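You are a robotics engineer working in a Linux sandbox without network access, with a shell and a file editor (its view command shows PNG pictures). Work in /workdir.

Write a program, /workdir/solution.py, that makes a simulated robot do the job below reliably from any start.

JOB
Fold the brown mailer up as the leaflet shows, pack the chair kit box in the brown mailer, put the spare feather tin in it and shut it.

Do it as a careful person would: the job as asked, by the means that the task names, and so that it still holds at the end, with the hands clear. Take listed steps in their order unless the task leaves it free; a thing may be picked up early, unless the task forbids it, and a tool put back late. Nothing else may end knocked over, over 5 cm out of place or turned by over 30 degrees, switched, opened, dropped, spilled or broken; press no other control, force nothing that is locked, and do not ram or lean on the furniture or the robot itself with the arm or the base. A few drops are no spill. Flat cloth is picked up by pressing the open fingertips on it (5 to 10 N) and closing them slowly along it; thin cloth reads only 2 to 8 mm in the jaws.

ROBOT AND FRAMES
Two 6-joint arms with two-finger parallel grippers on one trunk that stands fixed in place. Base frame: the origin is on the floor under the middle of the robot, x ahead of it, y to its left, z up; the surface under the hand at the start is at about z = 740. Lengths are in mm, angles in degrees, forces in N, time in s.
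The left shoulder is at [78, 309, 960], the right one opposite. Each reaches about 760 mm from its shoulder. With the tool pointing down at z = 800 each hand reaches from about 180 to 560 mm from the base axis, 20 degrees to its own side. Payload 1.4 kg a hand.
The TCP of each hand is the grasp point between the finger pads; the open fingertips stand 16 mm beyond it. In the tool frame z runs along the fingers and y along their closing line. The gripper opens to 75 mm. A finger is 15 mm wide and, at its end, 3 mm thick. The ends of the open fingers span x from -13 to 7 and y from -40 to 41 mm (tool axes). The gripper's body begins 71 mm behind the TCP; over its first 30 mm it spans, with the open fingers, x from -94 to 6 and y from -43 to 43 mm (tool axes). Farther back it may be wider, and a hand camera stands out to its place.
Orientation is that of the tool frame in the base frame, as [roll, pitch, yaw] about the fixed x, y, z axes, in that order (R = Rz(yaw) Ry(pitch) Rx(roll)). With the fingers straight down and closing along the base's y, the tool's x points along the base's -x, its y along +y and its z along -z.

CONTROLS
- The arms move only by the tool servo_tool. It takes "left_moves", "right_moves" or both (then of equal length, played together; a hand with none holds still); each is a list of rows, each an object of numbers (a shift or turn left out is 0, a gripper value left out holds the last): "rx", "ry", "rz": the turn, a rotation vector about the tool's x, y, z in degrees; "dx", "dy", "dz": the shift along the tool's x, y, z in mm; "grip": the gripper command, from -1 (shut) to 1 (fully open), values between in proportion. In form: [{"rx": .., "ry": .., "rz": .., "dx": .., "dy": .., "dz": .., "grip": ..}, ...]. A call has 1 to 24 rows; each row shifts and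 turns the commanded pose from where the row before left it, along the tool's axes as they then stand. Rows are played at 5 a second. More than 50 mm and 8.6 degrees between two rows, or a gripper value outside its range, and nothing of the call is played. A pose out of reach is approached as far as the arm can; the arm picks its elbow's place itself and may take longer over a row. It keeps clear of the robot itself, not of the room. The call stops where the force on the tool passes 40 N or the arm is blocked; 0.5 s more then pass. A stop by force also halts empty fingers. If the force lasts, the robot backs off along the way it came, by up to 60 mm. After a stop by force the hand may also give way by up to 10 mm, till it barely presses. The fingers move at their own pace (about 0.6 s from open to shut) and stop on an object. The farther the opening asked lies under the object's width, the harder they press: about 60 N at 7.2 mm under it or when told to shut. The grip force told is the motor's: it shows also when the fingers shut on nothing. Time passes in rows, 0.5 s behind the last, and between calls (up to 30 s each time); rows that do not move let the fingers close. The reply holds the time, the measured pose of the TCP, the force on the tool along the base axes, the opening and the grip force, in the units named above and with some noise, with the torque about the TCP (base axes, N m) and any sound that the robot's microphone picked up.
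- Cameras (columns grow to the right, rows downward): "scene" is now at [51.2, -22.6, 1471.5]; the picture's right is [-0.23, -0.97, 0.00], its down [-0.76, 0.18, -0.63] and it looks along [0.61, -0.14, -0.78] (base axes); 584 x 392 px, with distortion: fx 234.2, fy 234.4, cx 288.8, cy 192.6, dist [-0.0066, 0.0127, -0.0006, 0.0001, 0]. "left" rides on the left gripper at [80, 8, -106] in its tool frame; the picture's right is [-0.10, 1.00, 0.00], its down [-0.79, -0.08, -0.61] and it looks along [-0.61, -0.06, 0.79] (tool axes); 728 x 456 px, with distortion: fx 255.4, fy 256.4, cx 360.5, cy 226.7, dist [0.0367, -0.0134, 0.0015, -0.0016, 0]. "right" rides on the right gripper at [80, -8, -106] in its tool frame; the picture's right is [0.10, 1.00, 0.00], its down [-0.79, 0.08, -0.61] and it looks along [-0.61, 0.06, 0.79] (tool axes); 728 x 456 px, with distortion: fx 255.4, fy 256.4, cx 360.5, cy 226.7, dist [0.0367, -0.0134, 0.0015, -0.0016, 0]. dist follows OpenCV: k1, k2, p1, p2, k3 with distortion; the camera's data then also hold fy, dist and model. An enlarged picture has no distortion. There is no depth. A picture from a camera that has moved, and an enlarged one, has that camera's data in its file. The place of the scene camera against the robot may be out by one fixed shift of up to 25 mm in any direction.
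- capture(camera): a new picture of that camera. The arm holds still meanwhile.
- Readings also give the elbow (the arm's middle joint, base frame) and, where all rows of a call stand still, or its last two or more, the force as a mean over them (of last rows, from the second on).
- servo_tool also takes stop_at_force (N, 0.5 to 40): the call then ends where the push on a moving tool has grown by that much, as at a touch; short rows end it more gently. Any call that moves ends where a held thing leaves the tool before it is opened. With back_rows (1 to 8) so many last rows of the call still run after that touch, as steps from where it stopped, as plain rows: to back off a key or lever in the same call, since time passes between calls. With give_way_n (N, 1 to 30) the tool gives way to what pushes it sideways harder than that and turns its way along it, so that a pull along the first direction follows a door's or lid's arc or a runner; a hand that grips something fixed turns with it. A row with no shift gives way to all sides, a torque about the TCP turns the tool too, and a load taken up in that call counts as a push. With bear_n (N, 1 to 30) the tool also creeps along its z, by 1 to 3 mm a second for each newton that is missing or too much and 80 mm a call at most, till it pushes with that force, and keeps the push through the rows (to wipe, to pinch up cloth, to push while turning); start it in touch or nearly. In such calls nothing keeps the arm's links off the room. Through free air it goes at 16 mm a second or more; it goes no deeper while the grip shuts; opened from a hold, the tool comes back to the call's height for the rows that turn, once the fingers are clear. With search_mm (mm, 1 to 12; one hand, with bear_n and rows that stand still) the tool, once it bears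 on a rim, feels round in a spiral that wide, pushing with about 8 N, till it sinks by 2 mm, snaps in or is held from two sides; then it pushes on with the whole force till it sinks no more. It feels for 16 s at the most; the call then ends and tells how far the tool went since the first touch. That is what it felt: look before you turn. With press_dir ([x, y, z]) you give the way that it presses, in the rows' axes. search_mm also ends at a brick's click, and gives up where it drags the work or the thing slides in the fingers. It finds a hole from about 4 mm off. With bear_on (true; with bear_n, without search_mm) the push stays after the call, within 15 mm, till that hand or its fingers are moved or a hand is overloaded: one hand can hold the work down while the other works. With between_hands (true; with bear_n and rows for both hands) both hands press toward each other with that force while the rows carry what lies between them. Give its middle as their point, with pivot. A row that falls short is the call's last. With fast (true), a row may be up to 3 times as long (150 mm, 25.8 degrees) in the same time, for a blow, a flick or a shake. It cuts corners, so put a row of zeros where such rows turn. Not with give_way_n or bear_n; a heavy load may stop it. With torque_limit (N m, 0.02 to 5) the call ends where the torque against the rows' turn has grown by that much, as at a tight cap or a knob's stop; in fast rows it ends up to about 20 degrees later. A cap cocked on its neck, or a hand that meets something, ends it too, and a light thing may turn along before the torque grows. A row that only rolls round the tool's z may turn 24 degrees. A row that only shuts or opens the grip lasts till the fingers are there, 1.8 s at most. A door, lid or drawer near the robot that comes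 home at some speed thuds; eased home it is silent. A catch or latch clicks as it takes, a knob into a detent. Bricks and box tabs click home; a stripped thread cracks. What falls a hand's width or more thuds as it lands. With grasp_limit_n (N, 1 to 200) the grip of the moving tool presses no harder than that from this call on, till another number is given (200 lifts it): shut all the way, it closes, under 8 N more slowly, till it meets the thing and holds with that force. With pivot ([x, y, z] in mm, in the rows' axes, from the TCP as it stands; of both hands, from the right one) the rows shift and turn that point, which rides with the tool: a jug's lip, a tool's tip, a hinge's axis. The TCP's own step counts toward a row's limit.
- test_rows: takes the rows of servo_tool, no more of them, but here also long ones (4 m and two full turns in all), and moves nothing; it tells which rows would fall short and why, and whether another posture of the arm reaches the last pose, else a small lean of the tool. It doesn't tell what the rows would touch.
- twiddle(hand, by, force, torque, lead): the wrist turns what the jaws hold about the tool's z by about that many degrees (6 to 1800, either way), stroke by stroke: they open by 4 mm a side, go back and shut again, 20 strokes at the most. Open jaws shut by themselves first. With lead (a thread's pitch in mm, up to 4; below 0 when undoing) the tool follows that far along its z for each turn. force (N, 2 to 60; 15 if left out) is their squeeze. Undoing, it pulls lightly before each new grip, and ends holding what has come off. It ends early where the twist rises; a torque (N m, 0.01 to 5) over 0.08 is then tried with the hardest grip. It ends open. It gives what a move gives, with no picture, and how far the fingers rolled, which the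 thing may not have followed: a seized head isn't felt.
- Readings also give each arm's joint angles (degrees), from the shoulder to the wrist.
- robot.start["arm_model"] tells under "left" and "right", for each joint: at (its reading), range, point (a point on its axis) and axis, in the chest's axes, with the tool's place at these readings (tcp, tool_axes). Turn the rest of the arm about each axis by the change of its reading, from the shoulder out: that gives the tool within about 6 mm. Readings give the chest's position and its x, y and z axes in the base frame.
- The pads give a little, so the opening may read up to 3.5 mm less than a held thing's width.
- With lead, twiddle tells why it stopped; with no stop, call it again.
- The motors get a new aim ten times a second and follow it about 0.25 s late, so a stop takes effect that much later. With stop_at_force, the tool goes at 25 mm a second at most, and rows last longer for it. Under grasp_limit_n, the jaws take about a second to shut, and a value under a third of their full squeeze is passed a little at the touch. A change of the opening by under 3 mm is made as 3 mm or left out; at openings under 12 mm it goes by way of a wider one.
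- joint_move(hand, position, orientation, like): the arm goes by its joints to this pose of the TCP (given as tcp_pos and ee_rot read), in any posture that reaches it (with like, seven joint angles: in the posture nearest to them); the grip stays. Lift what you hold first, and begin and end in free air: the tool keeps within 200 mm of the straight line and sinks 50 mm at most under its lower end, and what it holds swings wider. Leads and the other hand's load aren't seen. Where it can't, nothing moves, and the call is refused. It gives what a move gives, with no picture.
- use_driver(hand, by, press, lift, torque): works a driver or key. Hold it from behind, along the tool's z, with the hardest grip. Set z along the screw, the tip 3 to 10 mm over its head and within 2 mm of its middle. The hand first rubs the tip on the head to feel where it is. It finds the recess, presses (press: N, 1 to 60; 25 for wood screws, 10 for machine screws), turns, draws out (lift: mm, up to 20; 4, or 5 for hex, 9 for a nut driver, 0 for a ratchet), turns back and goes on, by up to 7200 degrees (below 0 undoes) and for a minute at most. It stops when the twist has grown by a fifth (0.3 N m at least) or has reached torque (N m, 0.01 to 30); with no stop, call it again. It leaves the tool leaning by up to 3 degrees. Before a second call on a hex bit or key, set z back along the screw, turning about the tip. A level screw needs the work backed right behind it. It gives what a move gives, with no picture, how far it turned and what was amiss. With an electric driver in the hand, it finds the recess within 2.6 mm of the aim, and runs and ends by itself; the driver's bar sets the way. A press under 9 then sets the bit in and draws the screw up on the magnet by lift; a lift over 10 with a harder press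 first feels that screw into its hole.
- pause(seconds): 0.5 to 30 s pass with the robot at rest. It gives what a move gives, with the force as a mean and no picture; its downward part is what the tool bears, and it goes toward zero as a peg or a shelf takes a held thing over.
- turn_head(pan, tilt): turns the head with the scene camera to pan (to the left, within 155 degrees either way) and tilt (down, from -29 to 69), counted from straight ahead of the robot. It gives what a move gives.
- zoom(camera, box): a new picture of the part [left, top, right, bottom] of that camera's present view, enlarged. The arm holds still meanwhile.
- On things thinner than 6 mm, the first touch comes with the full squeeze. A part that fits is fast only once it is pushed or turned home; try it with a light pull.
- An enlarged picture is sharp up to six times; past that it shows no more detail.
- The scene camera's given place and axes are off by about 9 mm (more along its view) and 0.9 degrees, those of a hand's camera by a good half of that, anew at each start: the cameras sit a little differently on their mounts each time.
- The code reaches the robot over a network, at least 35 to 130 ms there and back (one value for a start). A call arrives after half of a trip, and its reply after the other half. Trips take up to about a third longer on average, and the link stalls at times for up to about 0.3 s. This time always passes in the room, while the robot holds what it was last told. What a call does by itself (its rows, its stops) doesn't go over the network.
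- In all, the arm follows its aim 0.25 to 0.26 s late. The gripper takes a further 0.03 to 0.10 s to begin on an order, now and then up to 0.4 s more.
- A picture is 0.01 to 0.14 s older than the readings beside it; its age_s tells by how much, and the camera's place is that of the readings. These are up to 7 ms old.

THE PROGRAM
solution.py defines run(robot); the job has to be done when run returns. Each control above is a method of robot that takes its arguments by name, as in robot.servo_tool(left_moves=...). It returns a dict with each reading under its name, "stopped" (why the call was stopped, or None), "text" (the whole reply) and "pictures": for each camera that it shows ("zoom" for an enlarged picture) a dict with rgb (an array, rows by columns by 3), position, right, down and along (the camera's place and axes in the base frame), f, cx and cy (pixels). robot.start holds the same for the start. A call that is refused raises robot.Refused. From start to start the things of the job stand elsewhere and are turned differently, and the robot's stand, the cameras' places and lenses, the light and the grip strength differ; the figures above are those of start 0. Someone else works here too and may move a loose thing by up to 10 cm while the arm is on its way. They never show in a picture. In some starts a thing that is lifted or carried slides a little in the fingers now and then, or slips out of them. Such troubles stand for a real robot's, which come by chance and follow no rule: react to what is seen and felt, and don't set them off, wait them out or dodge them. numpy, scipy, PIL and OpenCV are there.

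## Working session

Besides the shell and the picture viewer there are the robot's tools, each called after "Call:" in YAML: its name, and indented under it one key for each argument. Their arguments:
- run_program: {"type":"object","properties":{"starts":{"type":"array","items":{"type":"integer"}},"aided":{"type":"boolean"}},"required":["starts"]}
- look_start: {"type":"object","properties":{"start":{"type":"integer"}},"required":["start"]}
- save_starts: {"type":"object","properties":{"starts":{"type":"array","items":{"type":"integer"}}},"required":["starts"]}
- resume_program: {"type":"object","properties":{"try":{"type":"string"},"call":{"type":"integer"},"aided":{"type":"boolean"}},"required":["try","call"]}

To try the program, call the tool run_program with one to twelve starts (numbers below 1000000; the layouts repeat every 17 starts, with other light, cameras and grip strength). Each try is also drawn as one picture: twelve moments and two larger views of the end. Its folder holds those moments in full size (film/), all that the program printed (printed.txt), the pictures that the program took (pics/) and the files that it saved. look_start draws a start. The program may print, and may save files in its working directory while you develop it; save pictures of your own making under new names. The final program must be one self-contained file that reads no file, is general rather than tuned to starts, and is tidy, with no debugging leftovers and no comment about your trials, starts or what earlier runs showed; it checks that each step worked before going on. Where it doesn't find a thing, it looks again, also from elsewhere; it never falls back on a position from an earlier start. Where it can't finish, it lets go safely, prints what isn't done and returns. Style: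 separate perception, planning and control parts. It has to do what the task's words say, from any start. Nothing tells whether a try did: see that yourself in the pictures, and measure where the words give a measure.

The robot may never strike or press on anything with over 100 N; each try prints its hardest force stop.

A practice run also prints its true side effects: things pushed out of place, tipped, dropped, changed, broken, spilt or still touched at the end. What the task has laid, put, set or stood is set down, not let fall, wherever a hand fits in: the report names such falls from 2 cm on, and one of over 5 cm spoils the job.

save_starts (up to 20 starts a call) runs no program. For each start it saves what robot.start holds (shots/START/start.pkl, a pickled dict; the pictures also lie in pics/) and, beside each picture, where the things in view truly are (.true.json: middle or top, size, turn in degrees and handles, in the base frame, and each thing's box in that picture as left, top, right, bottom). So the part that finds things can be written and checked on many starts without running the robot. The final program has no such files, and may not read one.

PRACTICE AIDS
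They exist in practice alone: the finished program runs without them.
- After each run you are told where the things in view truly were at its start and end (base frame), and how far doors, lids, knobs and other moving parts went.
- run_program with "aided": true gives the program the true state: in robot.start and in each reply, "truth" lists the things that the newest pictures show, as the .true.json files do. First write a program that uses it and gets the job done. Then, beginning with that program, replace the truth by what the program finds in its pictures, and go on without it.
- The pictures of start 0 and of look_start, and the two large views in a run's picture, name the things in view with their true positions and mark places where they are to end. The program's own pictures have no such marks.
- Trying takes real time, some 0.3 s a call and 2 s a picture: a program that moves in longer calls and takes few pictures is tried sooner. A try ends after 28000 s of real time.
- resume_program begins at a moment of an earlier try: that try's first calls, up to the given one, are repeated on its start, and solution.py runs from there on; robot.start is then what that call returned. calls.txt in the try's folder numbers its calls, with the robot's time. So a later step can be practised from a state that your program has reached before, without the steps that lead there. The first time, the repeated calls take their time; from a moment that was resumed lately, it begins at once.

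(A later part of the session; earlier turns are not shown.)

```bash
cd /workdir; cat src/c_keys.py
```

```text
# ======================================================================================
# Planning: the strokes of the hands, in the frame of the thing they work on
# ======================================================================================

NO_FORCE = np.zeros(3)
# A key pose of the fingertips. Its point lies between them, or on one of them (finger +1 or -1). They are to push
# with force there; grip is the opening asked for, if not their width; card holds the hinge angles at that moment.
Key = namedtuple('Key', 'p R width force finger grip card', defaults=(0, NO_FORCE, 0, None, {}))


def eased(key):
    return key._replace(force=NO_FORCE)


def shifted(key, shift):
    return key._replace(p=key.p + shift, force=NO_FORCE)


def drawn_back(key, distance):
    return shifted(key, -distance * key.R[:, 2])


def tipped(key, R, pivot, shift):
    return key._replace(p=pivot + R @ (key.p - pivot) + shift, R=R @ key.R, force=NO_FORCE)


def opened(key, width):
    return key._replace(width=width, grip=None, force=NO_FORCE)


def placed(key, spot):
    """A key of the mailer's frame in the world."""
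    place = on_table(spot)
    return Key(*chain(place, key[:2]), key.width, place[1] @ key.force, key.finger, key.grip, key.card)


def asked_opening(key):
    return key.width if key.grip is None else key.grip


def spread(keys, step, degrees):
    """The keys with as many between them as it takes to keep each step, and each change of the opening, small."""
    out = keys[:1]
    for a, b in zip(keys, keys[1:]):
        grips = asked_opening(a), asked_opening(b)
        n = max(steps_needed(a, b, step, degrees), int(np.ptp(grips) / 4))
        for t in np.arange(1, n + 1) / n:
            width, force, grip = (x + (y - x) * t for x, y in ((a.width, b.width), (a.force, b.force), grips))
            out.append(Key(*between(a, b, t), width, force, b.finger, grip))
    return out


def push(angles, name, u, v, R, force=0):
    """The shut fingertips against the outer face of a panel, at the point (u, v) of the blank."""
    p, inward = on_panel(angles, name, u, v)
    tips = 2.5 * abs(R[:, 1] @ inward) + 5.5 * abs(R[:, 0] @ inward)
    return Key(p - inward * (CARD / 2 + tips), R, 0, force * inward, card=angles)


def touch_down(key):
    """From above into touch; only then the force is built up."""
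    return [shifted(key, 8 * Z), shifted(key, -4 * Z), key]


DRAG_LAG = 22
DRAG_KEYS = [Key(vec(u, 0, CARD), tool(azimuth, 0), 75, -8 * Z) for u in (0, 85, 165) for azimuth in (0, 45, -45)]


# ---------------------------------------------------------------- the front wall

class Stance(namedtuple('Stance', 'hand v tilt roll lean')):
    """A way to pinch the front wall: the hand, where along the wall, its sideways tilt, the side that its camera is on,
    and how far it leans inward at the end of a stroke."""

    @property
    def manner(self):
        return self.hand, self.tilt, self.roll


STANCES = [Stance(*way) for way in product(SIDE, (-60, -35, 35, 60), (0, 10, -10, 20), (0, 180), (43, 38))]
CREASE = -51.5


def pinch(stance, u, lean, width, grip=None):
    """One finger stands on the base at u and the hand leans inward about it; the other is outside the front wall.

    While the fingers squeeze, the arm also pushes inward, so that the standing finger does not slide.
    """
    force = vec(0, 0, -18.5) if grip is None else vec(3.5, 0, -19.5 - lean / 20)
    R = tool(-90 * SIDE[stance.hand], stance.tilt, stance.roll)
    lowest_corner = 5.5 * abs(sind(stance.tilt))
    return Key(vec(u, stance.v, CARD + lowest_corner), rot(Y, lean) @ R, width, force, np.sign(R[0, 1]), grip)


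def crack_stand(stance):
    return pinch(stance, CREASE + 2, -2, 70)


def crack_keys(stance, width, lean):
    """With the wall pinched from its crease to its edge, rolling the hand lifts it off the table."""
    return [pinch(stance, CREASE - WALL + width + 1, a, width, 0) for a in np.linspace(0, lean, int(lean / 8) + 1)[1:]]


def fold_keys(stance, angle):
    """The stand and the stroke that carry the front wall further from this angle, right over if it is high enough."""
    foot, most = min(42, 70 - WALL * cosd(angle)), stance.lean
    rise = np.degrees(np.arcsin(min(1, (WALL * sind(angle) + foot * sind(most)) / WALL)))
    steps = [(3, angle + 3), (most, most + min(rise, 75))] + ([(most, most + 90), (most, most + 105)] if rise > 50 else [])
    stroke = []
    for lean, wall in steps:
        width = foot * cosd(lean) + WALL * cosd(wall - lean) + 1.5 if wall - lean <= 90 else foot * sind(wall) / sind(wall - lean)
        stroke.append(pinch(stance, CREASE + foot, lean, width, max(0, width - 12))._replace(card={'front': wall}))
    return pinch(stance, CREASE + foot, 3, min(75, foot + WALL * cosd(angle) + 12)), stroke


# ---------------------------------------------------------------- holds on the mailer

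class Clamp(namedtuple('Clamp', 'hand wall along tilt roll')):
    """A grip on the front wall, or on the finished side wall that is on the hand's own side."""

    @property
    def key(self):
        s = SIDE[self.hand]
        if self.wall == 'front':
            return Key(vec(CREASE, s * self.along, 32), tool(-90 * s, self.tilt, self.roll), CARD, grip=0)
        return Key(vec(self.along, 100 * s, 32), tool(0, self.tilt), 9, grip=0)


def front_clamp(hand, along=62, tilt=26, roll=0):
    return Clamp(hand, 'front', along, tilt, roll)


def side_clamp(hand, tilt=20):
    return Clamp(hand, 'side', -6, tilt, 0)


def free_clamps(angles):
    """The right wall can be gripped from when it is locked till the lid's wing stands over it; the front wall always."""
    side = [side_clamp('right')] if is_locked(angles, -1) and angles.get(('wing', -1), 0) < 45 else []
    return side + [front_clamp(hand, v, tilt, roll) for tilt, roll, hand, v in product((26, 5), (0, 180), SIDE, (62, -45))]


def pinned(key):
    """A clamp that also presses the mailer on the table."""
    return key._replace(p=key.p - 2 * Z, force=-6 * Z)


def clamp_entry(clamp, angles):
    """The open fingers over the wall, which may still lean outward, and astride it."""
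    if clamp.wall == 'side':
        return drawn_back(opened(clamp.key, 40), 65), opened(clamp.key, 40)
    lean = 0 if is_locked(angles, -1) else np.clip(WALL * cosd(angles.get('front', 0) - 10), 0, 40)
    astride = shifted(opened(clamp.key, min(72, 30 + 1.3 * lean)), -0.45 * lean * X)
    return shifted(astride, 55 * Z), astride


def clamp_approach(clamp, angles):
    """What the open hand needs room for on its way down to the wall."""
    return spread(list(clamp_entry(clamp, angles)), 35, 90)[:-1]


# ---------------------------------------------------------------- the back wall

LIFT_CLAMP = front_clamp('left', 45, 20)
LIFTED = tipped(LIFT_CLAMP.key, rot(X, -17) @ rot(Y, -12), vec(CREASE, 45, 0), vec(-3, 0, 70))
BASE_HOLD = Key(vec(-12, 20, CARD + 1), tool(-90, 22), 50, -20 * Z, card={'back': 74})
FLAP_HOLD = Key(vec(0, 158, CARD), tool(-90, 24, -90), 0, -22 * Z)
# Wall angle, distance from the crease, v, length of finger beyond that point, azimuth, tilt, force.
ROD = [(14, 190, -87, 45, 64, 68, 1), (30, 190, -87, 45, 66, 74, 1.4), (50, 190, -87, 45, 68, 76, 1.4),
       (65, 190, -87, 45, 68, 74, 1.4), (80, 188, -87, 45, 70, 70, 1.4), (95, 185, -87, 45, 72, 64, 1.4),
       (108, 180, -85, 35, 80, 56, 1.5), (117, 160, -65, 5, 88, 50, 1.5), (121, 110, -58, 0, 88, 44, 1.5),
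       (124, 58, -55, 0, 88, 40, 2)]


def rod_key(angle, distance, v, beyond, azimuth, tilt, force):
    """The shut fingers lie like a rod behind the lid, which is the lever for the back wall."""
    R = tool(azimuth, tilt, 90)
    key = push({'back': angle}, 'back', -CREASE + distance, v, R, force)
    inward = vec(-sind(angle), 0, cosd(angle))
    return key._replace(p=key.p + beyond * (R[:, 2] - 0.25 * abs(R[:, 1] @ inward) * inward))


def rod_at(angle):
    return eased(rod_key(*[np.interp(angle, [row[0] for row in ROD], column) for column in zip(*ROD)]))


def rod_entry():
    """Level along the table, under the lid's right edge."""
    key = eased(rod_key(*ROD[0]))
    key, ahead = key._replace(p=key.p * [1, 1, 0] + 16 * Z), rot(Z, ROD[0][4]) @ X
    return [shifted(key, 30 * Z - 125 * ahead), shifted(key, -70 * ahead), key]


def overbend_keys(rows=((140, 60, 4), (154, 62, 6), (166, 62, 8), (172, 62, 11))):
    """Card springs back by two fifths of its bend, so the wall is pressed almost flat."""
    return [push({'back': angle}, 'back', -CREASE + distance, -55, tool(88, 36, 90), force) for angle, distance, force in rows]


def upright_keys(angle):
    """Pushes a back wall that was knocked outward upright again."""
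    R = tool(110, 40, 130)
    return [push({'back': a}, 'back', 101.5, -88, R, force) for a, force in ((angle - 18, 0), (angle, 2), (98, 2))]


# ---------------------------------------------------------------- the ears and the side walls

# Ear angle, height on the wall, azimuth, tilt, roll (as for the right side), force. The first angle counts from the ear's own.
EARS = {
    ('front ear', -1): [(-22, 28, 70, 41, 180), (10, 28, 66, 42, 178), (40, 26, 68, 41, 178), (70, 24, 74, 40, 180),
                        (100, 22, 82, 39, 185), (125, 20, 85, 38, 185), (152, 20, 87, 37, 185)],
    ('back ear', -1): [(-22, 18, 120, 32, 114), (10, 18, 112, 36, 108), (40, 18, 94, 48, 93), (70, 18, 87, 56, 90),
                       (100, 18, 82, 62, 90), (125, 18, 67, 64, 92), (150, 18, 57, 66, 89)],
    ('front ear', 1): [(-22, 34, 16, 26, -80), (10, 34, 49, 34, -59), (40, 34, 72, 44, -51), (70, 34, 89, 55, -47),
                       (100, 34, 101, 61, -45), (125, 36, 108, 64, -45), (148, 38, 115, 65, -41)],
    ('back ear', 1): [(-22, 24, 110, 53, 104), (10, 24, 110, 53, 104), (40, 24, 98, 55, 102), (70, 24, 87, 59, 99),
                      (100, 24, 81, 62, 96), (125, 26, 73, 63, 99), (148, 28, 64, 63, 103)]}


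def ear_keys(name, angles):
    s, end, keys = name[1], 1 if name[0] == 'back ear' else -1, []
    for (angle, height, azimuth, tilt, roll), force in zip(EARS[name], (0, 4.5, 4, 3, 2.5, 2, 2)):
        angle += 0 if keys else angles.get(name, 0)
        if not keys or angle > angles.get(name, 0):
            R = tool(-s * azimuth, tilt, -s * roll)
            keys.append(push({**angles, name: angle}, name, end * (height - CREASE), s * 135, R, force))
    return keys


def side_tool(s, lean, tilt):
    return rot(X, -s * lean) @ tool(0, tilt)


def flap_lift(clamp, s):
    """The holding hand tips the mailer so that the side flap leaves the table."""
    if clamp.wall == 'front':
        return tipped(clamp.key, rot(X, 5 * s), vec(0, -230 * s, 0), 3 * Z)
    return tipped(clamp.key, rot(X, 4 * s), vec(0, -104 * s, 0), 8 * Z)


def flap_entry(s):
    return [Key(vec(-8, s * v, z), side_tool(s, 58, 12)) for v, z in ((262, 24), (256, 9), (221, 9))]


def roll_keys(s):
    """The inner finger carries the side flap up and over the ears; then the outer one backs the outer wall."""
    keys = []
    for outer, bend, along, lean, width, force, u, tilt in (
            (6, 4, 46, 58, 0, 1.5, -8, 12), (22, 8, 46, 62, 0, 1.5, -8, 10), (45, 10, 42, 66, 0, 1.5, -8, 10),
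            (66, 10, 32, 66, 0, 1.5, -10, 15), (88, 12, 22, 64, 10, 3, -12, 22), (90, 40, 20, 54, 30, 4, -14, 28),
            (90, 70, 19, 44, 44, 4, -15, 30), (90, 100, 19, 34, 46, 4, -15, 30), (89, 122, 26, 22, None, 2, -15, 31),
            (89, 145, 34, 10, None, 0, -14, 32)):
        top = min(90, max(bend / 2, bend - 8))
        angles, R = {('outer', s): outer, ('top', s): top, ('inner', s): bend - top}, side_tool(s, lean, tilt)
        (p, inward), across, grip = on_panel(angles, ('inner', s), u, s * (175.2 + along), 0), -s * R[:, 1], None
        if width is None:
            wall, normal = on_panel(angles, ('outer', s), u, s * 120, 0)
            width = (p - wall) @ normal / (across @ normal)
            grip = width + 2 - (bend - 95) / 6
        keys.append(Key(p - across * width / 2 - inward * 2.5 * max(0, across @ inward), R, width, force * inward, grip=grip))
    return keys


def lock_keys(s, roll=22):
    """Down beside the inner wall, press its tab over the base, and roll inward till the tab drops into its slot."""
    R = side_tool(s, 0, 36)
    reach = [Key(vec(-6, s * 90, 30), side_tool(s, 5, 34), 31), Key(vec(2, s * 88, 14), side_tool(s, 2, 36), 37)]
    press = [Key(vec(2, s * (105 - width / 2), 15), R, width) for width in (34, 9)]
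    rolled = []
    for angle in np.linspace(2, roll, 6):
        width = 9.4 + 52 * sind(angle)
        key = Key(vec(3, s * (104.7 - width / 2), 15), R, width, grip=width - 8)
        rolled.append(tipped(key, rot(X, s * angle), vec(0, s * 104.8, 66.6), 0))
    return reach + press, rolled, Key(vec(-3, s * 98, 30), R, 40), Key(vec(-11, s * 98, 90), R, 40)


def seat_keys(s):
    """The fingertips on top of a locked wall, to press its tab all the way into the slot: at its inner edge, or farther out."""
    return [Key(vec(-6, s * v, WALL + 5), side_tool(s, 0, 26), 0, -12 * Z) for v in (97.5, 100)]


# ---------------------------------------------------------------- the lid and the goods

TRAY = {**locked_side(1), **locked_side(-1)}
GRIP_FORCE = {'kit': 20, 'tin': 15}
SLOTS = {'kit': vec(0, -25, CARD), 'tin': vec(0, 54, CARD)}
RELEASE = 55


def tuck_key(angles):
    """The jaws on both faces of the tuck flap, coming over its free edge from the left."""
    p, R = panel_poses(angles)['tuck']
    z = -Y * sind(40) - R[:, 0] * cosd(40)
    x = np.cross(R[:, 2], z)
    x = x * np.sign(x[1])
    return Key(p + R @ [242.3, 50, CARD / 2], np.c_[x, np.cross(z, x), z], CARD, grip=0, card=angles)


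def tuck_keys(rows=((-15, 20), (-30, 45), (-45, 75), (-55, 100), (-60, 120), (-62, 135))):
    return [tuck_key({**TRAY, 'lid': lid, 'tuck': tuck}) for lid, tuck in rows]


def wing_keys(s, angles):
    """The lid gives way while the wing is pushed round, so the stroke leads it."""
    name, keys = ('wing', s), []
    for angle, out, lead, force in ((-34, 45, 0, 0), (10, 43, 9, 3), (52, 42, 10, 3.3), (84, 43, 4, 3), (110, 43, -3, 3),
                                    (140, 42, -10, 3), (167, 42, -15, 3)):
        angle += 0 if keys else angles.get(name, 0)
        if not keys or angle > angles.get(name, 0) - 8:
            shape = {**angles, 'lid': angles['lid'] + lead, name: angle}
            keys.append(push(shape, name, 170.5, s * (92.3 + out), tool(-s * 50, 66), force))
    return keys


def shut_keys(angles):
    """The open fingers fork over the crease between lid and tuck flap: one lowers the lid, the other steers the flap in."""
    def point(lid, tuck, along, clear=0):
        return on_panel({**TRAY, 'lid': lid, 'tuck': tuck}, 'tuck' if along > 0 else 'lid', 216.3 + along, 0, -clear)[0]

    def fork(lid, tuck, middle, y, width, force):
        z = np.cross(Y, y) * cosd(34) - Y * sind(34)
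        return Key(middle, np.c_[np.cross(y, z), y, z], width, -force * Z, card={'lid': lid, 'tuck': tuck})

    def one(lid, tuck, along, slope, width, force, clear=1.5):
        y = vec(cosd(slope), 0, sind(slope))
        return fork(lid, tuck, point(lid, tuck, along, clear) + y * np.sign(along) * width / 2, y, width, force)

    def both(lid, tuck, back, force):
        a, b = point(lid, tuck, -back), point(lid, tuck, 35)
        key = fork(lid, tuck, (a + b) / 2, (a - b) / norm(a - b), norm(a - b) - 1, force)
        return key._replace(p=key.p - 1.5 * key.R[:, 2])
    low, slope = min(angles['lid'], 32), -8 + 0.6 * max(angles['lid'] - 20, 0)
    catch = [one(angles['lid'], min(angles['tuck'], 78), 35, slope, 52, 2, 5.5), one(low + 8, 92, 35, slope, 50, 2),
             one(max(0, low + 10), 104, 35, slope, 44, 2), both(max(15, low + 12), 106, 20, 3)]
    lower = [both(30, 108, 24, 3), both(45, 112, 26, 3.5), both(56, 115, 26, 3.5), both(62, 115, 26, 3.5),
             both(67, 114, 26, 3.5), one(70, 110, -26, 26, 56, 5), one(76, 100, -26, 22, 75, 5),
             one(84, 100, -26, 15, 75, 7), one(92, 100, -26, 10, 75, 7), one(92, 100, -26, 10, 75, 14)]
    return catch + [key for key in lower if key.card['lid'] > low + 12]


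def slot_for(name, packed):
    """The goods lie in a row that has to leave room for the lid's wings at both ends."""
    return SLOTS[name] + (packed['kit'][1] - SLOTS['kit'][1]) * Y if name == 'tin' else SLOTS[name]


def packing_ways(slot, inside):
    """Low round the left wing, over the left wall, and down in front of the tuck flap's edge."""
    down = [slot + 25 * Z, slot - 2 * Z]
    over = [*np.linspace((-16, 140, 92), slot + (-16, 0, 89), 3), slot + (-10, 0, 55)]
    lane = [(130, 250, 30), (45, 244, 30), (21, 234, 30), (6, 218, 30), (3, 190, 35)]
    ways = [[lane[max(i, entry)] for i in range(len(lane))] + [(0, 175, 92), *over, *down] for entry in range(len(lane))]
    return np.array([down] if inside else ways)


def grasp_key(point, azimuth, tilt, lean=0):
    """The jaws round a good whose underside's middle is at the point; the kit box lies along the azimuth."""
    return Key(point + (6 + lean / 2) * Z, rot(Y, lean) @ tool(azimuth, tilt), KIT_SIZE[1], grip=0)


# ---------------------------------------------------------------- the stages of the job

# What a stage needs room for: the keys of the working hand, those that the other hand holds the mailer with, and
# the mailer's shape; and the spot on the table that suits both arms best where nothing is in the way.
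Stage = namedtuple('Stage', 'hand keys holds shape best clamp', defaults=(None, None))
WORK_SPOT = vec(372, -135, 2)
RAISED_BACK = {'back': 88, ('back ear', 1): -33, ('back ear', -1): -33}


def front_wall_stage(stance):
    stand, stroke = fold_keys(stance, 45)
    return Stage(stance.hand, [crack_stand(stance), crack_keys(stance, 62, stance.lean)[-1], stand, *stroke[1:3],
                               shifted(opened(stroke[2], 75), 40 * Z), shifted(crack_stand(stance), 50 * Z)], [], {'front': 55})


def lay_out_stages():
    shape, stages = {'front': 90, **RAISED_BACK}, {}
    rod = [rod_key(*row) for row in ROD]
    stages['back'] = Stage('right', rod_entry() + rod + overbend_keys() + [drawn_back(rod_at(72), 90)],
                           [LIFTED, BASE_HOLD, FLAP_HOLD], {'front': 75}, vec(342, -140, 0), LIFT_CLAMP)

    def held(name, clamp, keys, best, holds=()):
        holds = [*holds, clamp_approach(clamp, shape)[-1], pinned(clamp.key)]
        stages[name] = Stage(OTHER[clamp.hand], keys, holds, shape, best, clamp)
    for s, clamp in ((-1, front_clamp('left')), (1, side_clamp('right', 34))):
        for name in (('front ear', s), ('back ear', s)):
            stroke = ear_keys(name, shape)
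            held(name, clamp, [drawn_back(stroke[0], 30)] + stroke, WORK_SPOT)
        reach, rolled, _, clear = lock_keys(s)
        held(('inner', s), clamp, flap_entry(s) + roll_keys(s) + reach + [rolled[-1], clear]
             + ([drawn_back(upright_keys(80)[0], 30)] + upright_keys(80) if s < 0 else []), WORK_SPOT, [flap_lift(clamp, s)])
        shape = {**shape, **locked_side(s)}
    held('tuck', side_clamp('right', 34), [drawn_back(tuck_key(TRAY), 60)] + tuck_keys(), WORK_SPOT)
    shape = {**shape, 'lid': -24, 'tuck': 70}
    points = [slot + z * Z for slot in SLOTS.values() for z in (0, 60)] + [vec(6, 218, 30)]
    stages['pack'] = Stage('left', [grasp_key(point, -90, 15) for point in points], [], shape, vec(364, -88, 29))
    for s, clamp in ((1, side_clamp('right')), (-1, front_clamp('left', 50))):
        stroke = wing_keys(s, shape)
        held(('wing', s), clamp, [shifted(stroke[0], s * 38 * Y)] + stroke, vec(352, -68, 17))
    shape = {**shape, ('wing', 1): 100, ('wing', -1): 100}
    stroke = shut_keys(shape)
    stages['lid'] = Stage('left', [shifted(stroke[0], 35 * Z)] + stroke, [], shape, vec(342, -54, 17))
    return stages


STAGES = lay_out_stages()
```

```bash
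cd /workdir; cat src/e_job.py
```

```text
# ======================================================================================
# The job
# ======================================================================================

# A step's done is asked strictly while it has tries left, and leniently after that. Its outcomes are the hinge
# angles that it may leave behind when it is broken off.
Step = namedtuple('Step', 'title action done tries outcomes', defaults=((),))
SHUT = {'lid': 93, 'tuck': 88}
LID_OUTCOMES = [SHUT, {'lid': 75, 'tuck': 65}, {'lid': 53, 'tuck': 62}, {'lid': 24, 'tuck': 70}, {'lid': -8, 'tuck': 72}]


def half_rolled(s):
    return {(part, s): 52 for part in SIDE_PARTS}


class Job:
    def __init__(self, robot):
        self.rig = Rig(robot)
        self.eyes = Eyes(robot, self.rig)
        self.hands, self.tries = None, Counter()
        self.stalled, self.clicks_before, self.laid = False, {}, set()

    def angle(self, name):
        return self.eyes.angles.get(name, 0)

    def is_shut(self, lenient=False):
        return self.angle('lid') > 84 - 4 * lenient

    def is_lid_lowered(self):
        """Then neither the walls nor what is under the lid can be got at any more."""
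        return self.tries['shut the lid'] > 0 and self.angle('lid') > 5

    def is_packed(self, name, lenient):
        packed = self.eyes.packed
        return name in packed and (lenient or name in self.laid and abs(packed[name][1] - slot_for(name, packed)[1]) < 4)

    def has_clicked(self, s):
        return self.rig.clicks > self.clicks_before.get(s, np.inf)

    def steps(self):
        def hinge(title, action, name, angle, tries, overtaken=self.is_lid_lowered):
            outcomes = [{name: share * angle} for share in (0.35, 0.7, 1.15)] + [RAISED_BACK] * (name == 'back')
            return Step(title, action, lambda lenient: self.angle(name) >= angle - 10 * lenient or overtaken(), tries, outcomes)
        steps = [Step(f'calibrate the {hand} hand', lambda hand=hand: self.hands.calibrate(hand),
                      lambda lenient, hand=hand: self.rig.calibrations[hand].fitted, 3) for hand in SIDE]
        steps += [hinge('fold the front wall up', self.fold_front_wall, 'front', 58, 20, lambda: self.angle('back') > 20),
                  hinge('fold the back wall up', self.fold_back_wall, 'back', 78, 5, lambda: self.angle(('front ear', -1)) > 40)]
        for side in ('right', 'left'):
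            s = SIDE[side]
            steps += [hinge(f'fold the {side} {ear} in', partial(self.fold_ear, (ear, s)), (ear, s), 72, 5)
                      for ear in ('front ear', 'back ear')]
            steps += [Step(f'lock the {side} wall', partial(self.fold_side, s),
                           lambda lenient, s=s: is_locked(self.eyes.angles, s) and (lenient or self.has_clicked(s)),
                           5, [locked_side(s), half_rolled(s)])]
        steps += [hinge('crease the tuck flap', self.fold_tuck, 'tuck', 52, 4)]
        steps += [Step(f'pack the {name}', partial(self.pack, name), partial(self.is_packed, name), 5) for name in ('kit', 'tin')]
        steps += [hinge(f'fold the {side} wing in', partial(self.fold_wing, s), ('wing', s), 90, 4) for side, s in SIDE.items()]
        return steps + [Step('shut the lid', self.shut_lid, self.is_shut, 5, LID_OUTCOMES)]

    def todo(self):
        return [step for step in self.steps() if not step.done(self.tries[step.title] >= step.tries)]

    def attempt(self, step):
        self.tries[step.title] += 1
        try:
            step.action()
        except (Trouble, self.rig.robot.Refused) as trouble:
            print(f'Trouble in the step "{step.title}": {trouble}')
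            if isinstance(trouble, TooNear):
                self.hands.planner.shy_from_body()
            self.hands.recover(step.outcomes)

    def work(self):
        """Always takes on the first step that is not, or no longer, done."""
        while (todo := self.todo()) and self.tries[todo[0].title] < todo[0].tries:
            self.attempt(todo[0])

    def survey(self):
        for hand in SIDE:
            self.rig.stow(hand)
        for pan, tilt in ((0, 60), (-8, 55), (8, 64), (-25, 55), (20, 50)):
            with suppress(Trouble):
                self.eyes.survey(pan, tilt)
                self.hands = Hands(self.rig, self.eyes)
                return
        raise Trouble('the mailer, the leaflet, the kit box and the tin were not all found')

    # ------------------------------------------------------------ the walls

    def fold_front_wall(self):
        stance = self.hands.place_blank()
        before = self.angle('front')
        bend = self.crack_front_wall(stance) if before < 13 + 12 * self.stalled else self.roll_front_wall(stance)
        self.eyes.angles['front'] = 0.55 * bend
        if bend > 100:
            self.hands.park(stance.hand)
        self.eyes.look({'front': 22}, [{}, {'front': before}])
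        self.hands.planner.slipped[stance.manner] += self.angle('front') < max(before + 2, 13)
        self.stalled = self.angle('front') < before + 2 and not self.stalled

    def crack_front_wall(self, stance):
        hand, stand = stance.hand, crack_stand(stance)
        self.hands.approach(hand, shifted(stand, 40 * Z))
        for lean, seconds in ((22, 0.5), (stance.lean, 3)):
            self.hands.move(hand, touch_down(stand), 7)
            self.rig.grip(hand, WALL + np.repeat([1.8, -1.4, -4.6], 2), grasp_limit_n=28)
            keys = crack_keys(stance, self.rig.grip(hand, [0] * 2, grasp_limit_n=10), lean)
            self.hands.move(hand, keys, 8, 3, pinching=True)
            self.rig.pause(seconds)
            self.rig.grip(hand, [stand.width] * 2)
            self.hands.move(hand, [shifted(stand, 8 * Z)])
        self.hands.move(hand, [shifted(stand, 70 * Z)], 25)
        return stance.lean + 4

    def roll_front_wall(self, stance):
        hand, (stand, stroke) = stance.hand, fold_keys(stance, self.angle('front'))
        self.hands.approach(hand, shifted(stand, 70 * Z))
        self.hands.move(hand, touch_down(stand) + stroke, 8, 4.5, pinching=True, grasp_limit_n=10)
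        self.rig.pause(4)
        free = opened(stroke[-1], 75)
        self.hands.move(hand, [stroke[-1], free._replace(force=-6 * Z), shifted(free, 3 * Z), shifted(free, 55 * Z),
                               shifted(opened(stand, 75), 85 * Z)], 18, pinching=True)
        return stroke[-1].card['front']

    def press_on(self, key):
        self.hands.go_to('left', shifted(key, 45 * Z))
        self.hands.move('left', touch_down(key), 9)

    def lift_off(self, key):
        self.hands.move('left', [shifted(key, -3 * Z), shifted(key, 5 * Z), shifted(key, 85 * Z)], 16)

    def lever_under_lid(self):
        """The left hand tilts the blank by its front wall, so that the right one can get under the lid and raise it."""
        hands, entry = self.hands, rod_entry()
        hands.approach('right', entry[0])
        hands.move_hold([LIFT_CLAMP.key, LIFTED], 14, 4)
        hands.move('right', entry, 15)
        hands.move_hold([shifted(LIFT_CLAMP.key, vec(-3, 0, 3))], 12, 4)
        hands.let_go()
        self.eyes.look({'back': 10, 'front': 15}, [{'back': 4}], 20, hidden=True)
        self.press_on(BASE_HOLD)
        hands.move('right', [rod_key(*row) for row in ROD[:5]] + [rod_at(91)], 16)
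        self.rig.pause(4)
        hands.move('right', [rod_at(angle) for angle in (80, 65, 50, 30)], 20)
        self.lift_off(BASE_HOLD)
        self.eyes.look({'back': 12, 'front': 10}, [{'back': 44}, {'back': 0}], 30)
        if self.angle('back') < 20:
            raise Trouble('the finger missed the lid')

    def fold_back_wall(self):
        hands = self.hands
        hands.prepare(STAGES['back'])
        if self.angle('back') < 25:
            self.lever_under_lid()
        else:
            hands.let_go()
            behind = rod_at(max(self.angle('back') - 15, 20))
            hands.approach('right', drawn_back(behind, 90))
            hands.move('right', [behind], 15)
        self.press_on(FLAP_HOLD)
        hands.move('right', [rod_key(*row) for row in ROD if row[0] > self.angle('back')], 14)
        hands.move('right', overbend_keys(), 8)
        self.rig.pause(7)
        hands.move('right', overbend_keys(((160, 66, 0), (140, 85, 0))) + [rod_at(angle) for angle in (120, 108, 95, 80, 72)]
                   + [drawn_back(rod_at(72), 90)], 22)
        self.lift_off(FLAP_HOLD)
        self.eyes.angles.update(RAISED_BACK)
        hands.park('left', 'right')
        self.eyes.look({}, [{'front': 60}, {'front': 30}, {'back': 55}], 20, spring=18)

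    def fold_ear(self, name):
        hands, hand = self.hands, STAGES[name].hand
        hands.prepare(STAGES[name])
        stroke = ear_keys(name, self.eyes.angles)
        hands.approach(hand, drawn_back(stroke[0], 30))
        hands.move(hand, stroke, 10)
        self.rig.pause(5)
        back = [eased(key) for key in ear_keys(name, {**self.eyes.angles, name: 50})[-2:0:-1]]
        hands.move(hand, back + [drawn_back(back[-1], 70)], 15)
        self.eyes.angles[name] = 86
        hands.park(hand)
        self.eyes.look({name: 25}, [{}, {name: 45}, {name: 0}])

    def set_back_wall_upright(self):
        keys = upright_keys(self.angle('back'))
        self.hands.approach('right', drawn_back(keys[0], 30))
        self.hands.move('right', keys, 6)
        self.rig.pause(1)
        behind = upright_keys(96)[0]
        self.hands.move('right', [behind, drawn_back(behind, 45)])
        self.eyes.look({}, [{'back': 92}, {}])

    def roll_side_flap(self, s):
        hands, stage, entry = self.hands, STAGES['inner', s], flap_entry(s)
        if s < 0 and self.angle('back') < 87:
            self.set_back_wall_upright()
        hands.approach(stage.hand, entry[0])
        hands.move_hold([flap_lift(stage.clamp, s)], 5, 1)
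        hands.move(stage.hand, entry, 9)
        hands.move_hold([stage.clamp.key, pinned(stage.clamp.key)], 4)
        self.eyes.look({('outer', s): 8})
        self.clicks_before[s] = self.rig.clicks
        hands.move(stage.hand, roll_keys(s), 9, pinching=True, grasp_limit_n=15)

    def press_tab_home(self, hand, seats):
        self.hands.go_to(hand, shifted(seats[0], 25 * Z))
        for seat in seats:
            self.hands.move(hand, [shifted(seat, 25 * Z)] + touch_down(seat), 5)
            self.rig.pause(2)
            slipped_off = self.rig.tip(hand)[2] < TABLE_Z + WALL - 2
            self.hands.move(hand, [shifted(seat, 3 * Z), shifted(seat, 30 * Z)])
            if not slipped_off:
                return

    def fold_side(self, s):
        hands, hand, (reach, _, off, clear) = self.hands, STAGES['inner', s].hand, lock_keys(s)
        hands.prepare(STAGES['inner', s])
        if is_locked(self.eyes.angles, s):
            reach[0] = opened(reach[0], 45)
            hands.approach(hand, shifted(reach[0], 60 * Z))
        else:
            self.roll_side_flap(s)
        for roll in (22, 28, 16):
            hands.move(hand, reach, 4, pinching=True, grasp_limit_n=60)
            self.rig.grip(hand, [0] * 3, pinching=True, grasp_limit_n=22)
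            hands.move(hand, lock_keys(s, roll)[1], 8, 2, pinching=True)
            hands.move(hand, [off], 12, 4, pinching=True)
            if self.has_clicked(s):
                break
            reach = reach[-3:]
        hands.move(hand, [clear])
        if self.has_clicked(s):
            self.press_tab_home(hand, seat_keys(s))
        hands.park(hand)
        self.eyes.look({('wing', s): 20, **dict.fromkeys(half_rolled(s), 12)}, [locked_side(s), half_rolled(s), {}])

    # ------------------------------------------------------------ the goods and the lid

    def fold_tuck(self):
        hands = self.hands
        hands.prepare(STAGES['tuck'])
        astride = opened(tuck_key(self.eyes.angles), 40)
        hands.approach('left', drawn_back(astride, 60))
        hands.move('left', [astride], 15)
        if self.rig.grip('left', [0] * 5, grasp_limit_n=30) < 1:
            raise Trouble('the fingers missed the tuck flap')
        hands.move('left', [key for key in tuck_keys() if key.card['tuck'] > self.angle('tuck')])
        self.rig.pause(4)
        back = tuck_keys(((-52, 110), (-35, 80)))
        hands.move('left', back)
        self.rig.grip('left', [45] * 3)
        hands.move('left', [drawn_back(opened(back[-1], 45), 70)], 20)
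        self.eyes.look({'lid': 15, 'tuck': 22}, [{'lid': -24, 'tuck': 72}])

    def pack(self, name):
        hands, eyes = self.hands, self.eyes
        self.laid.discard(name)
        hands.prepare(STAGES['pack'], name)
        hands.stand_clear()
        ways = packing_ways(slot_for(name, eyes.packed), name in eyes.packed)
        try:
            hands.transfer(name, [(apply(on_table(eyes.spot), way), eyes.spot[2] - 90) for way in ways])
            self.laid.add(name)
        except NoWay:
            if name not in eyes.packed:
                hands.set_aside(name)

    def fold_wing(self, s):
        hands, name = self.hands, ('wing', s)
        hand = STAGES[name].hand
        hands.prepare(STAGES[name])
        stroke = wing_keys(s, self.eyes.angles)
        hands.approach(hand, shifted(stroke[0], s * 38 * Y))
        hands.move(hand, stroke, 10)
        self.rig.pause(4)
        back = [eased(key) for key in wing_keys(s, {**self.eyes.angles, name: 70})[-2:0:-1]]
        hands.move(hand, back + [shifted(drawn_back(back[-1], 60), s * 20 * Y)], 15)
        self.eyes.look({name: 6, 'lid': 12, 'tuck': 10}, [{name: 101}, {name: 55}, {}])

    def shut_lid(self):
        hands, shape = self.hands, self.eyes.angles
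        if not self.is_lid_lowered():
            hands.prepare(STAGES['lid'])
        elif hands.planner.margin(Stage('left', shut_keys(shape), [], shape), self.eyes.spot)[0] < -10:
            raise Trouble('the lid cannot be reached where the mailer is')
        stroke = shut_keys(self.eyes.angles)
        hands.approach('left', shifted(stroke[0], 35 * Z))
        hands.move('left', stroke, 7, 4, pinching=True, grasp_limit_n=15)
        self.rig.pause(4)
        hands.move('left', [shifted(stroke[-1], 5 * Z), shifted(stroke[-1], 70 * Z)], 10)
        self.eyes.angles.update(SHUT)
        hands.park('left')
        self.eyes.look({'lid': 15}, LID_OUTCOMES)


def run(robot):
    job = Job(robot)
    try:
        job.survey()
        job.work()
    except (Trouble, robot.Refused) as trouble:
        print('Giving up:', trouble)
    if job.hands:
        with suppress(Trouble, robot.Refused):
            job.hands.let_go()
            job.hands.park(*SIDE)
    todo = job.todo()
    print('Not done: ' + '; '.join(step.title for step in todo) if todo else 'The mailer is folded, packed and shut.')
```

```bash
cd /workdir; cat src/d_move.py
```

```text
# ======================================================================================
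# Control
# ======================================================================================

Aim = namedtuple('Aim', 'p R opening')


def row_between(a, b):
    values = np.r_[a.R.T @ (b.p - a.p), rvec(a.R.T @ b.R), np.clip(b.opening / 37.5 - 1, -1, 1)]
    return dict(zip(('dx', 'dy', 'dz', 'rx', 'ry', 'rz', 'grip'), values.tolist()))


def straight(a, b, step, degrees):
    n = steps_needed(a, b, step, degrees)
    return [Aim(*between(a, b, k / n), a.opening + (b.opening - a.opening) * k / n) for k in range(1, n + 1)]


class Rig:
    """Turns keys into rows. Rows are relative, so it keeps what each hand was last told."""

    def __init__(self, robot):
        self.robot, self.reading, self.clicks, self.adrift = robot, robot.start, 0, set()
        self.calibrations = {hand: Calibration(hand) for hand in SIDE}
        self.aims = {hand: Aim(*self.pose(hand), self.width(hand)) for hand in SIDE}

    def pose(self, hand):
        orientation = Rotation.from_euler('xyz', self.reading[hand + '_ee_rot'], degrees=True)
        return vec(*self.reading[hand + '_tcp_pos']), orientation.as_matrix()

    def width(self, hand):
        return self.reading[hand + '_width']

    def posture(self, hand):
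        return self.calibrations[hand].posture(solve(hand, self.pose(hand)))

    def tip(self, hand):
        return apply(self.posture(hand), TIP)[0]

    def shape(self, hand):
        return arm_shape(hand, self.posture(hand), self.width(hand), True)

    def in_sight(self):
        """Points and radii that cover what the scene camera sees of the robot."""
        upper_arms = [(np.linspace(*self.posture(hand).joints[1:3], 9), np.full(9, 40)) for hand in SIDE]
        return [*map(self.shape, SIDE), *upper_arms, (apply(self.calibrations['right'].base, PLATE), np.full(len(PLATE), 8))]

    def note(self, reply):
        self.reading = reply
        self.clicks += bool(re.search(r'heard.*click', reply['text']))
        return reply['text']

    def pause(self, seconds):
        self.note(self.robot.pause(seconds=seconds))

    def play(self, hand, aims, pinching=False, slips=0, **options):
        """Plays the aims; card that slips out of a mere pinch is no reason to give up."""
        while aims:
            batch, aims = aims[:24], aims[24:]
            rows = [row_between(a, b) for a, b in zip([self.aims[hand]] + batch, batch)]
            text = self.note(self.robot.servo_tool(**{hand + '_moves': rows}, **options))
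            self.aims[hand] = batch[-1]
            if self.reading['stopped']:
                holding, row = self.aims[OTHER[hand]], re.search(r'stopped in row (\d+)', text)
                self.aims[hand] = Aim(*self.pose(hand), min(batch[-1].opening, self.width(hand)))
                self.aims[OTHER[hand]] = Aim(*self.pose(OTHER[hand]), holding.opening)
                self.adrift.update(SIDE)
                if not (pinching and row and 'left the tool' in text and slips < 5):
                    raise Trouble(f'the {hand} hand was stopped: {self.reading["stopped"]}')
                slips, rest = slips + 1, batch[int(row.group(1)) - 1:] + aims
                self.play(OTHER[hand], straight(self.aims[OTHER[hand]], holding, 10, 5), True, slips)
                aims = straight(self.aims[hand]._replace(opening=rest[0].opening), rest[0], 9, 5) + rest[1:]
            elif 'out of reach' in text:
                p, R = self.pose(hand)
                self.aims[hand] = Aim(batch[-1].p if 'short by 0.0 mm' in text else p, R, batch[-1].opening)
                self.adrift.add(hand)
                if aims or steps_needed(self.aims[hand], batch[-1], 25, 10) > 1:
                    raise (TooNear if "robot's body" in text else Trouble)(f'the {hand} hand fell short')

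    def move(self, hand, keys, step=12, degrees=5, **options):
        """Through keys that are given in the world."""
        aims = [self.aims[hand]]
        for key in spread(list(keys), step, degrees):
            q = np.clip(joint_aim(self.calibrations[hand], key)[1], *JOINT_RANGE.T)
            aim = Aim(*forward(hand, q)[:2], asked_opening(key))
            aims += straight(aims[-1], aim, 1.4 * step, 1.4 * degrees)
        self.play(hand, aims[1:], **options)

    def grip(self, hand, openings, **options):
        self.play(hand, [self.aims[hand]._replace(opening=opening) for opening in openings], **options)
        return self.width(hand)

    def travel(self, hand, route, opening):
        """Along straight lines in joint space, through free air, where the hand has to end up as it is told."""
        for goal in route:
            if hand in self.adrift:
                self.anchor(hand)
            start = solve(hand, self.aims[hand][:2])
            p, R = forward(hand, np.linspace(start, goal, 51))[:2]
            pace = max(norm(np.diff(p, axis=0)).max() / 46, norm(rvec(tr(R[:-1]) @ R[1:])).max() / 8.2)
            p, R = forward(hand, np.linspace(start, goal, int(50 * pace) + 2)[1:])[:2]
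            self.play(hand, [Aim(*pose, opening) for pose in zip(p, R)])
        if hand in self.adrift or steps_needed(self.pose(hand), self.aims[hand], 10, 3) > 1:
            self.anchor(hand)

    def anchor(self, hand):
        """After a stop or a shortfall it is not exactly known what the hand was told; a joint move settles that."""
        p, R, _ = self.aims[hand]
        with suppress(self.robot.Refused):
            self.note(self.robot.joint_move(hand=hand, position=p.tolist(), like=list(self.reading[hand + '_joint angles']),
                                            orientation=Rotation.from_matrix(R).as_euler('xyz', degrees=True).tolist()))
            self.adrift.discard(hand)

    def stow(self, hand):
        """From the start, before anything is known of the room: towards the shoulder, then out of the camera's view."""
        (p, R), centre = self.pose(hand), shoulder(hand)
        out = (p - centre) * [1, 1, 0]
        near = centre + out * min(1, 270 / norm(out)) + (max(p[2], 990) - centre[2]) * Z
        self.travel(hand, [solve(hand, (near, R)), PARKED[hand]], 75)

    def back_off(self, hand):
        """Out of whatever touch the hand is in: the load off, the fingers a little wider, and back the way they point."""
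        p, R = self.pose(hand)
        width = self.width(hand)
        opening = min(75, width + 22) if width > 1 else 0
        aims = straight(self.aims[hand], Aim(p, R, self.aims[hand].opening), 12, 5) + [Aim(p, R, opening)] * 4
        self.play(hand, aims + straight(aims[-1], Aim(p - 60 * R[:, 2] + 15 * Z, R, opening), 15, 5), pinching=True)


Hold = namedtuple('Hold', 'clamp spot angles')


class Hands:
    """What all steps need: ways through free air, a hold on the mailer, and putting it and the goods where they suit."""

    def __init__(self, rig, eyes):
        self.rig, self.eyes = rig, eyes
        self.planner = Planner(rig.calibrations, eyes.room)
        self.random = np.random.default_rng(0)
        self.hold, self.missed_at = None, np.inf

    def move(self, hand, keys, *pace, **options):
        """Through keys of the mailer's frame."""
        self.rig.move(hand, [placed(key, self.eyes.spot) for key in keys], *pace, **options)

    def move_hold(self, keys, *pace):
        self.rig.move(self.hold.clamp.hand, [placed(key, self.hold.spot) for key in keys], *pace)

    def space(self, hand, but=None):
        goods = [name for name in self.eyes.room.goods if name != but]
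        return Space(self.planner, hand, self.eyes.spot, self.eyes.angles, self.rig.shape(OTHER[hand]), goods)

    def go(self, hand, q, opening):
        start = solve(hand, self.rig.aims[hand][:2])
        self.rig.travel(hand, self.space(hand).route(start, q, max(opening, self.rig.width(hand)), self.random), opening)

    def go_to(self, hand, key):
        self.go(hand, joint_aim(self.rig.calibrations[hand], placed(key, self.eyes.spot))[0], key.width)

    def approach(self, hand, key):
        """Goes to a key; a mailer that no hand holds is then checked to be still in its place."""
        spot = self.eyes.spot
        self.go_to(hand, key)
        if not self.hold:
            self.eyes.look()
            if apart(spot, self.eyes.spot) > 14:
                raise Trouble('the mailer has moved')

    def parked(self, hand):
        return np.abs(solve(hand, self.rig.aims[hand][:2]) - PARKED[hand]).max() < 4

    def park(self, *hands):
        for hand in hands:
            if not self.parked(hand):
                self.go(hand, PARKED[hand], self.rig.aims[hand].opening)

    def calibrate(self, hand):
        spot, sightings = self.eyes.spot, []
        for q in self.planner.viewpoints(hand, self.eyes.mounts[hand], spot, self.random):
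            if len(sightings) < SIGHTINGS:
                self.go(hand, q, 75)
                with suppress(Trouble):
                    sightings.append(self.eyes.sighting(hand))
        self.park(hand)
        self.eyes.look()
        if apart(spot, self.eyes.spot) > 6 or len(sightings) < SIGHTINGS - 3:
            raise Trouble('the blank has moved, or was seen too seldom')
        agreeing = [s for s, misfit in zip(sightings, fit_calibration(hand, sightings)[1]) if misfit < 3]
        if len(agreeing) < SIGHTINGS - 3:
            raise Trouble('the sightings disagree')
        self.rig.calibrations[hand] = fit_calibration(hand, agreeing)[0]
        self.centre_world()

    def centre_world(self):
        """Shifts the world frame onto the frame of the arms, in which the working places are given."""
        fitted = [calibration for calibration in self.rig.calibrations.values() if calibration.fitted]
        shift = np.mean([calibration.values[4, :3] for calibration in fitted], 0) * [-1, -1, 0]
        self.rig.calibrations.update({calibration.hand: calibration.shifted(shift) for calibration in fitted})
        self.eyes.shift_world(shift)

    # ------------------------------------------------------------ holding and moving the mailer

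    def let_go(self):
        if self.hold:
            above, astride = clamp_entry(self.hold.clamp, self.hold.angles)
            self.move_hold([self.hold.clamp.key, astride, above], 14)
            if not any(is_locked(self.eyes.angles, s) for s in (1, -1)):
                self.eyes.angles['front'] = self.hold.angles['front']
            self.hold = None

    def stand_clear(self):
        """Both hands away from the table, and a new look at all that is on it."""
        if not all(map(self.parked, SIDE)):
            self.let_go()
            self.park(*SIDE)
            self.eyes.look(spring=10)
            self.eyes.look_at_goods(list(self.eyes.room.goods))

    def take(self, clamp):
        if self.hold and self.hold.clamp == clamp:
            return
        self.stand_clear()
        above, astride = clamp_entry(clamp, self.eyes.angles)
        self.approach(clamp.hand, above)
        self.hold = Hold(clamp, self.eyes.spot, dict(self.eyes.angles))
        self.move(clamp.hand, [above, astride, clamp.key], 14, grasp_limit_n=40)
        if not 1 < self.rig.grip(clamp.hand, [clamp.key.width + 13] * 4 + [0] * 4) < clamp.key.width + 5:
            raise Trouble('the fingers missed the wall')
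        self.move_hold([pinned(clamp.key)], 5)
        if clamp.wall == 'front':
            self.eyes.angles['front'] = 90
        self.eyes.look()

    def carry(self, end):
        """Takes the held mailer to a spot, just off the table."""
        key, start = self.hold.clamp.key, self.hold.spot
        goal = start + end - self.eyes.spot
        way = [placed(shifted(key, 10 * Z), spot) for spot in np.linspace(start, goal, int(apart(start, goal) / 20) + 2)]
        self.rig.move(self.hold.clamp.hand, [placed(key, start)] + way + [placed(k, goal) for k in (key, pinned(key))], 20, 4)
        self.hold, self.eyes.spot = self.hold._replace(spot=goal), end
        self.eyes.look({name: reach for name, reach in springy(self.eyes.angles, 6).items() if name != 'front'})

    def prepare(self, stage, but=None):
        """Puts the mailer where the stage has room, the goods (but one) out of its way, and the holding hand in its place."""
        planner, best, carried = self.planner, self.planner.best_spot(stage), 0
        for _ in range(9):
            spot, shape, held = self.eyes.spot, self.eyes.angles, self.hold and self.hold.clamp
            clamp, end = None, spot
            if not planner.will_do(stage, spot, best, carried):
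                clamp, end = planner.carries([c for c in (held, stage.clamp) if c] + free_clamps(shape), shape, spot, best)[0]
            goods = planner.in_the_way(lambda names: planner.margin(stage, best if clamp else spot, set(names) - {but}))
            if clamp:
                goods += planner.in_the_way(lambda names: planner.leg_margin(clamp.hand, [clamp.key], shape, spot, end, names))
            if goods:
                self.set_aside(goods[0])
            elif clamp:
                self.take(clamp)
                self.park(OTHER[clamp.hand])
                self.carry(end)
                carried += end is best
            elif held == stage.clamp:
                return
            elif stage.clamp:
                self.take(stage.clamp)
            else:
                self.stand_clear()
        raise Trouble('the mailer could not be put in place')

    def place_blank(self):
        """Slides the flat blank under two fingertips till a hand can get at its front wall; gives the stance for that."""
        planner = self.planner
        for tried in range(10):
            spot, shape = self.eyes.spot, self.eyes.angles
            stance, goal = planner.front_wall_place(spot, 5 - tried)
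            goods = planner.in_the_way(lambda names: planner.margin(front_wall_stage(stance), goal, names))
            distance = norm(goal - spot)
            if distance > 0:
                way = (goal - spot) / distance
                end = spot + way * min(distance, 90)
                beyond = end + way * DRAG_LAG
                hand, key = planner.drag(shape, spot, beyond)
                goods += planner.in_the_way(lambda names: planner.leg_margin(hand, [key], shape, spot, beyond, names))
            if goods:
                self.set_aside(goods[0])
            elif distance == 0:
                self.park(OTHER[stance.hand])
                return stance
            else:
                self.park(OTHER[hand])
                self.approach(hand, shifted(key, 30 * Z))
                pull = [placed(key, at)._replace(force=key.force + 3 * way) for at in (self.eyes.spot, beyond)]
                lift = [placed(k, beyond) for k in (key, shifted(key, 3 * Z), shifted(key, 60 * Z))]
                self.rig.move(hand, [placed(k, self.eyes.spot) for k in touch_down(key)] + pull + lift, 9)
                self.eyes.spot = end
                self.eyes.look(reach=40)
        raise Trouble('the blank could not be slid into place')

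    # ------------------------------------------------------------ the goods

    def way_out(self):
        """Up from the mailer's floor to where the open hand is in front of the tuck flap's edge."""
        return rot(Z, self.eyes.spot[2]) @ (-20, 0, 85)

    def pick_up(self, name, ends):
        """Grasps a good with the left hand; gives the keys that take it on to the best of these ends.

        The hand's camera has the last word on where the good is, unless the scene camera finds it again where that missed it.
        """
        eyes = self.eyes
        point, yaw = eyes.good_place(name)
        opening, rise = (RELEASE + 2, self.way_out()) if name in eyes.packed else (75, 70 * Z)
        above, *keys = self.space('left', name).carry(name, point, yaw, opening, rise, ends)
        self.go('left', joint_aim(self.rig.calibrations['left'], opened(above, opening))[0], opening)
        seen = eyes.good_near(eyes.hand_view('left')[0], name, point, 14)
        if seen is None and norm(point - self.missed_at) < 5:
            seen = vec(*point[:2], yaw)
        self.missed_at = point if seen is None else np.inf
        turned = 0 if seen is None or name == 'tin' else wrap(seen[2] - yaw, 180)
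        if seen is None or abs(turned) > 12:
            raise Trouble(f'the {name} is not where it was')
        grasp, lift = (tipped(key, rot(Z, turned), point, (seen - point) * [1, 1, 0]) for key in keys[:2])
        self.rig.move('left', [shifted(opened(grasp, opening), 35 * Z), opened(grasp, opening)], 14)
        eyes.packed.pop(name, None)
        eyes.room.goods[name] = seen
        if abs(self.rig.grip('left', [0] * 6, grasp_limit_n=GRIP_FORCE[name]) - SIZES[name][1] + 1) > 4:
            raise Trouble(f'the {name} is not in the fingers')
        return [grasp, lift] + keys[2:]

    def put_back(self, way):
        """A good that is still in the fingers goes back the way it came, so that it is not let fall."""
        if self.rig.width('left') > TIN_SIZE[0] - 10:
            reached = np.argmin([norm(key.p - self.rig.tip('left')) for key in way])
            self.rig.move('left', way[reached::-1], 14)

    def transfer(self, name, ends):
        """Takes a good to the best of these ends, sets it down there and looks where it has come to lie."""
        *way, last = self.pick_up(name, ends)
        try:
            self.rig.move('left', way + [shifted(last, 18 * Z)], 20)
        except Trouble:
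            self.put_back(way)
            raise
        self.rig.move('left', [last], 4)
        self.rig.grip('left', [RELEASE] * 3)
        self.rig.move('left', [shifted(opened(last, RELEASE), rise) for rise in (35 * Z, self.way_out())], 15)
        self.eyes.room.goods[name] = vec(*last.p[:2], np.degrees(np.arctan2(*last.R[1::-1, 0])))
        self.stand_clear()

    def set_aside(self, name):
        """The kit box needs the most room, so it goes first if it has to go at all."""
        self.stand_clear()
        stage = STAGES['inner', 1]
        if 'kit' in self.planner.in_the_way(partial(self.planner.margin, stage, self.planner.best_spot(stage))):
            name = 'kit'
        self.transfer(name, [([point + 30 * Z, point - 2 * Z], None) for point in self.planner.parking_places(name)])
        self.planner.parked.add(name)

    def recover(self, outcomes):
        """Frees both hands and looks at everything anew, with guesses at what came of the step."""
        for last in (False, False, True):
            self.free_hands()
            with suppress(Trouble):
                self.eyes.look({}, [{}, *outcomes], spring=40)
            with suppress(() if last else Trouble):
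                self.park(*SIDE)
                self.eyes.look({}, [{}, *outcomes], spring=40)
                self.eyes.look_at_goods(list(self.eyes.room.goods))
                return

    def free_hands(self):
        """The working hand first, then the one that holds."""
        holder = self.hold and self.hold.clamp.hand
        for hand in sorted(SIDE, key=lambda hand: hand == holder):
            with suppress(Trouble):
                if hand == holder:
                    self.let_go()
                elif not self.parked(hand):
                    self.rig.back_off(hand)
        if self.hold:
            self.hold = None
            with suppress(Trouble):
                self.rig.back_off(holder)
```

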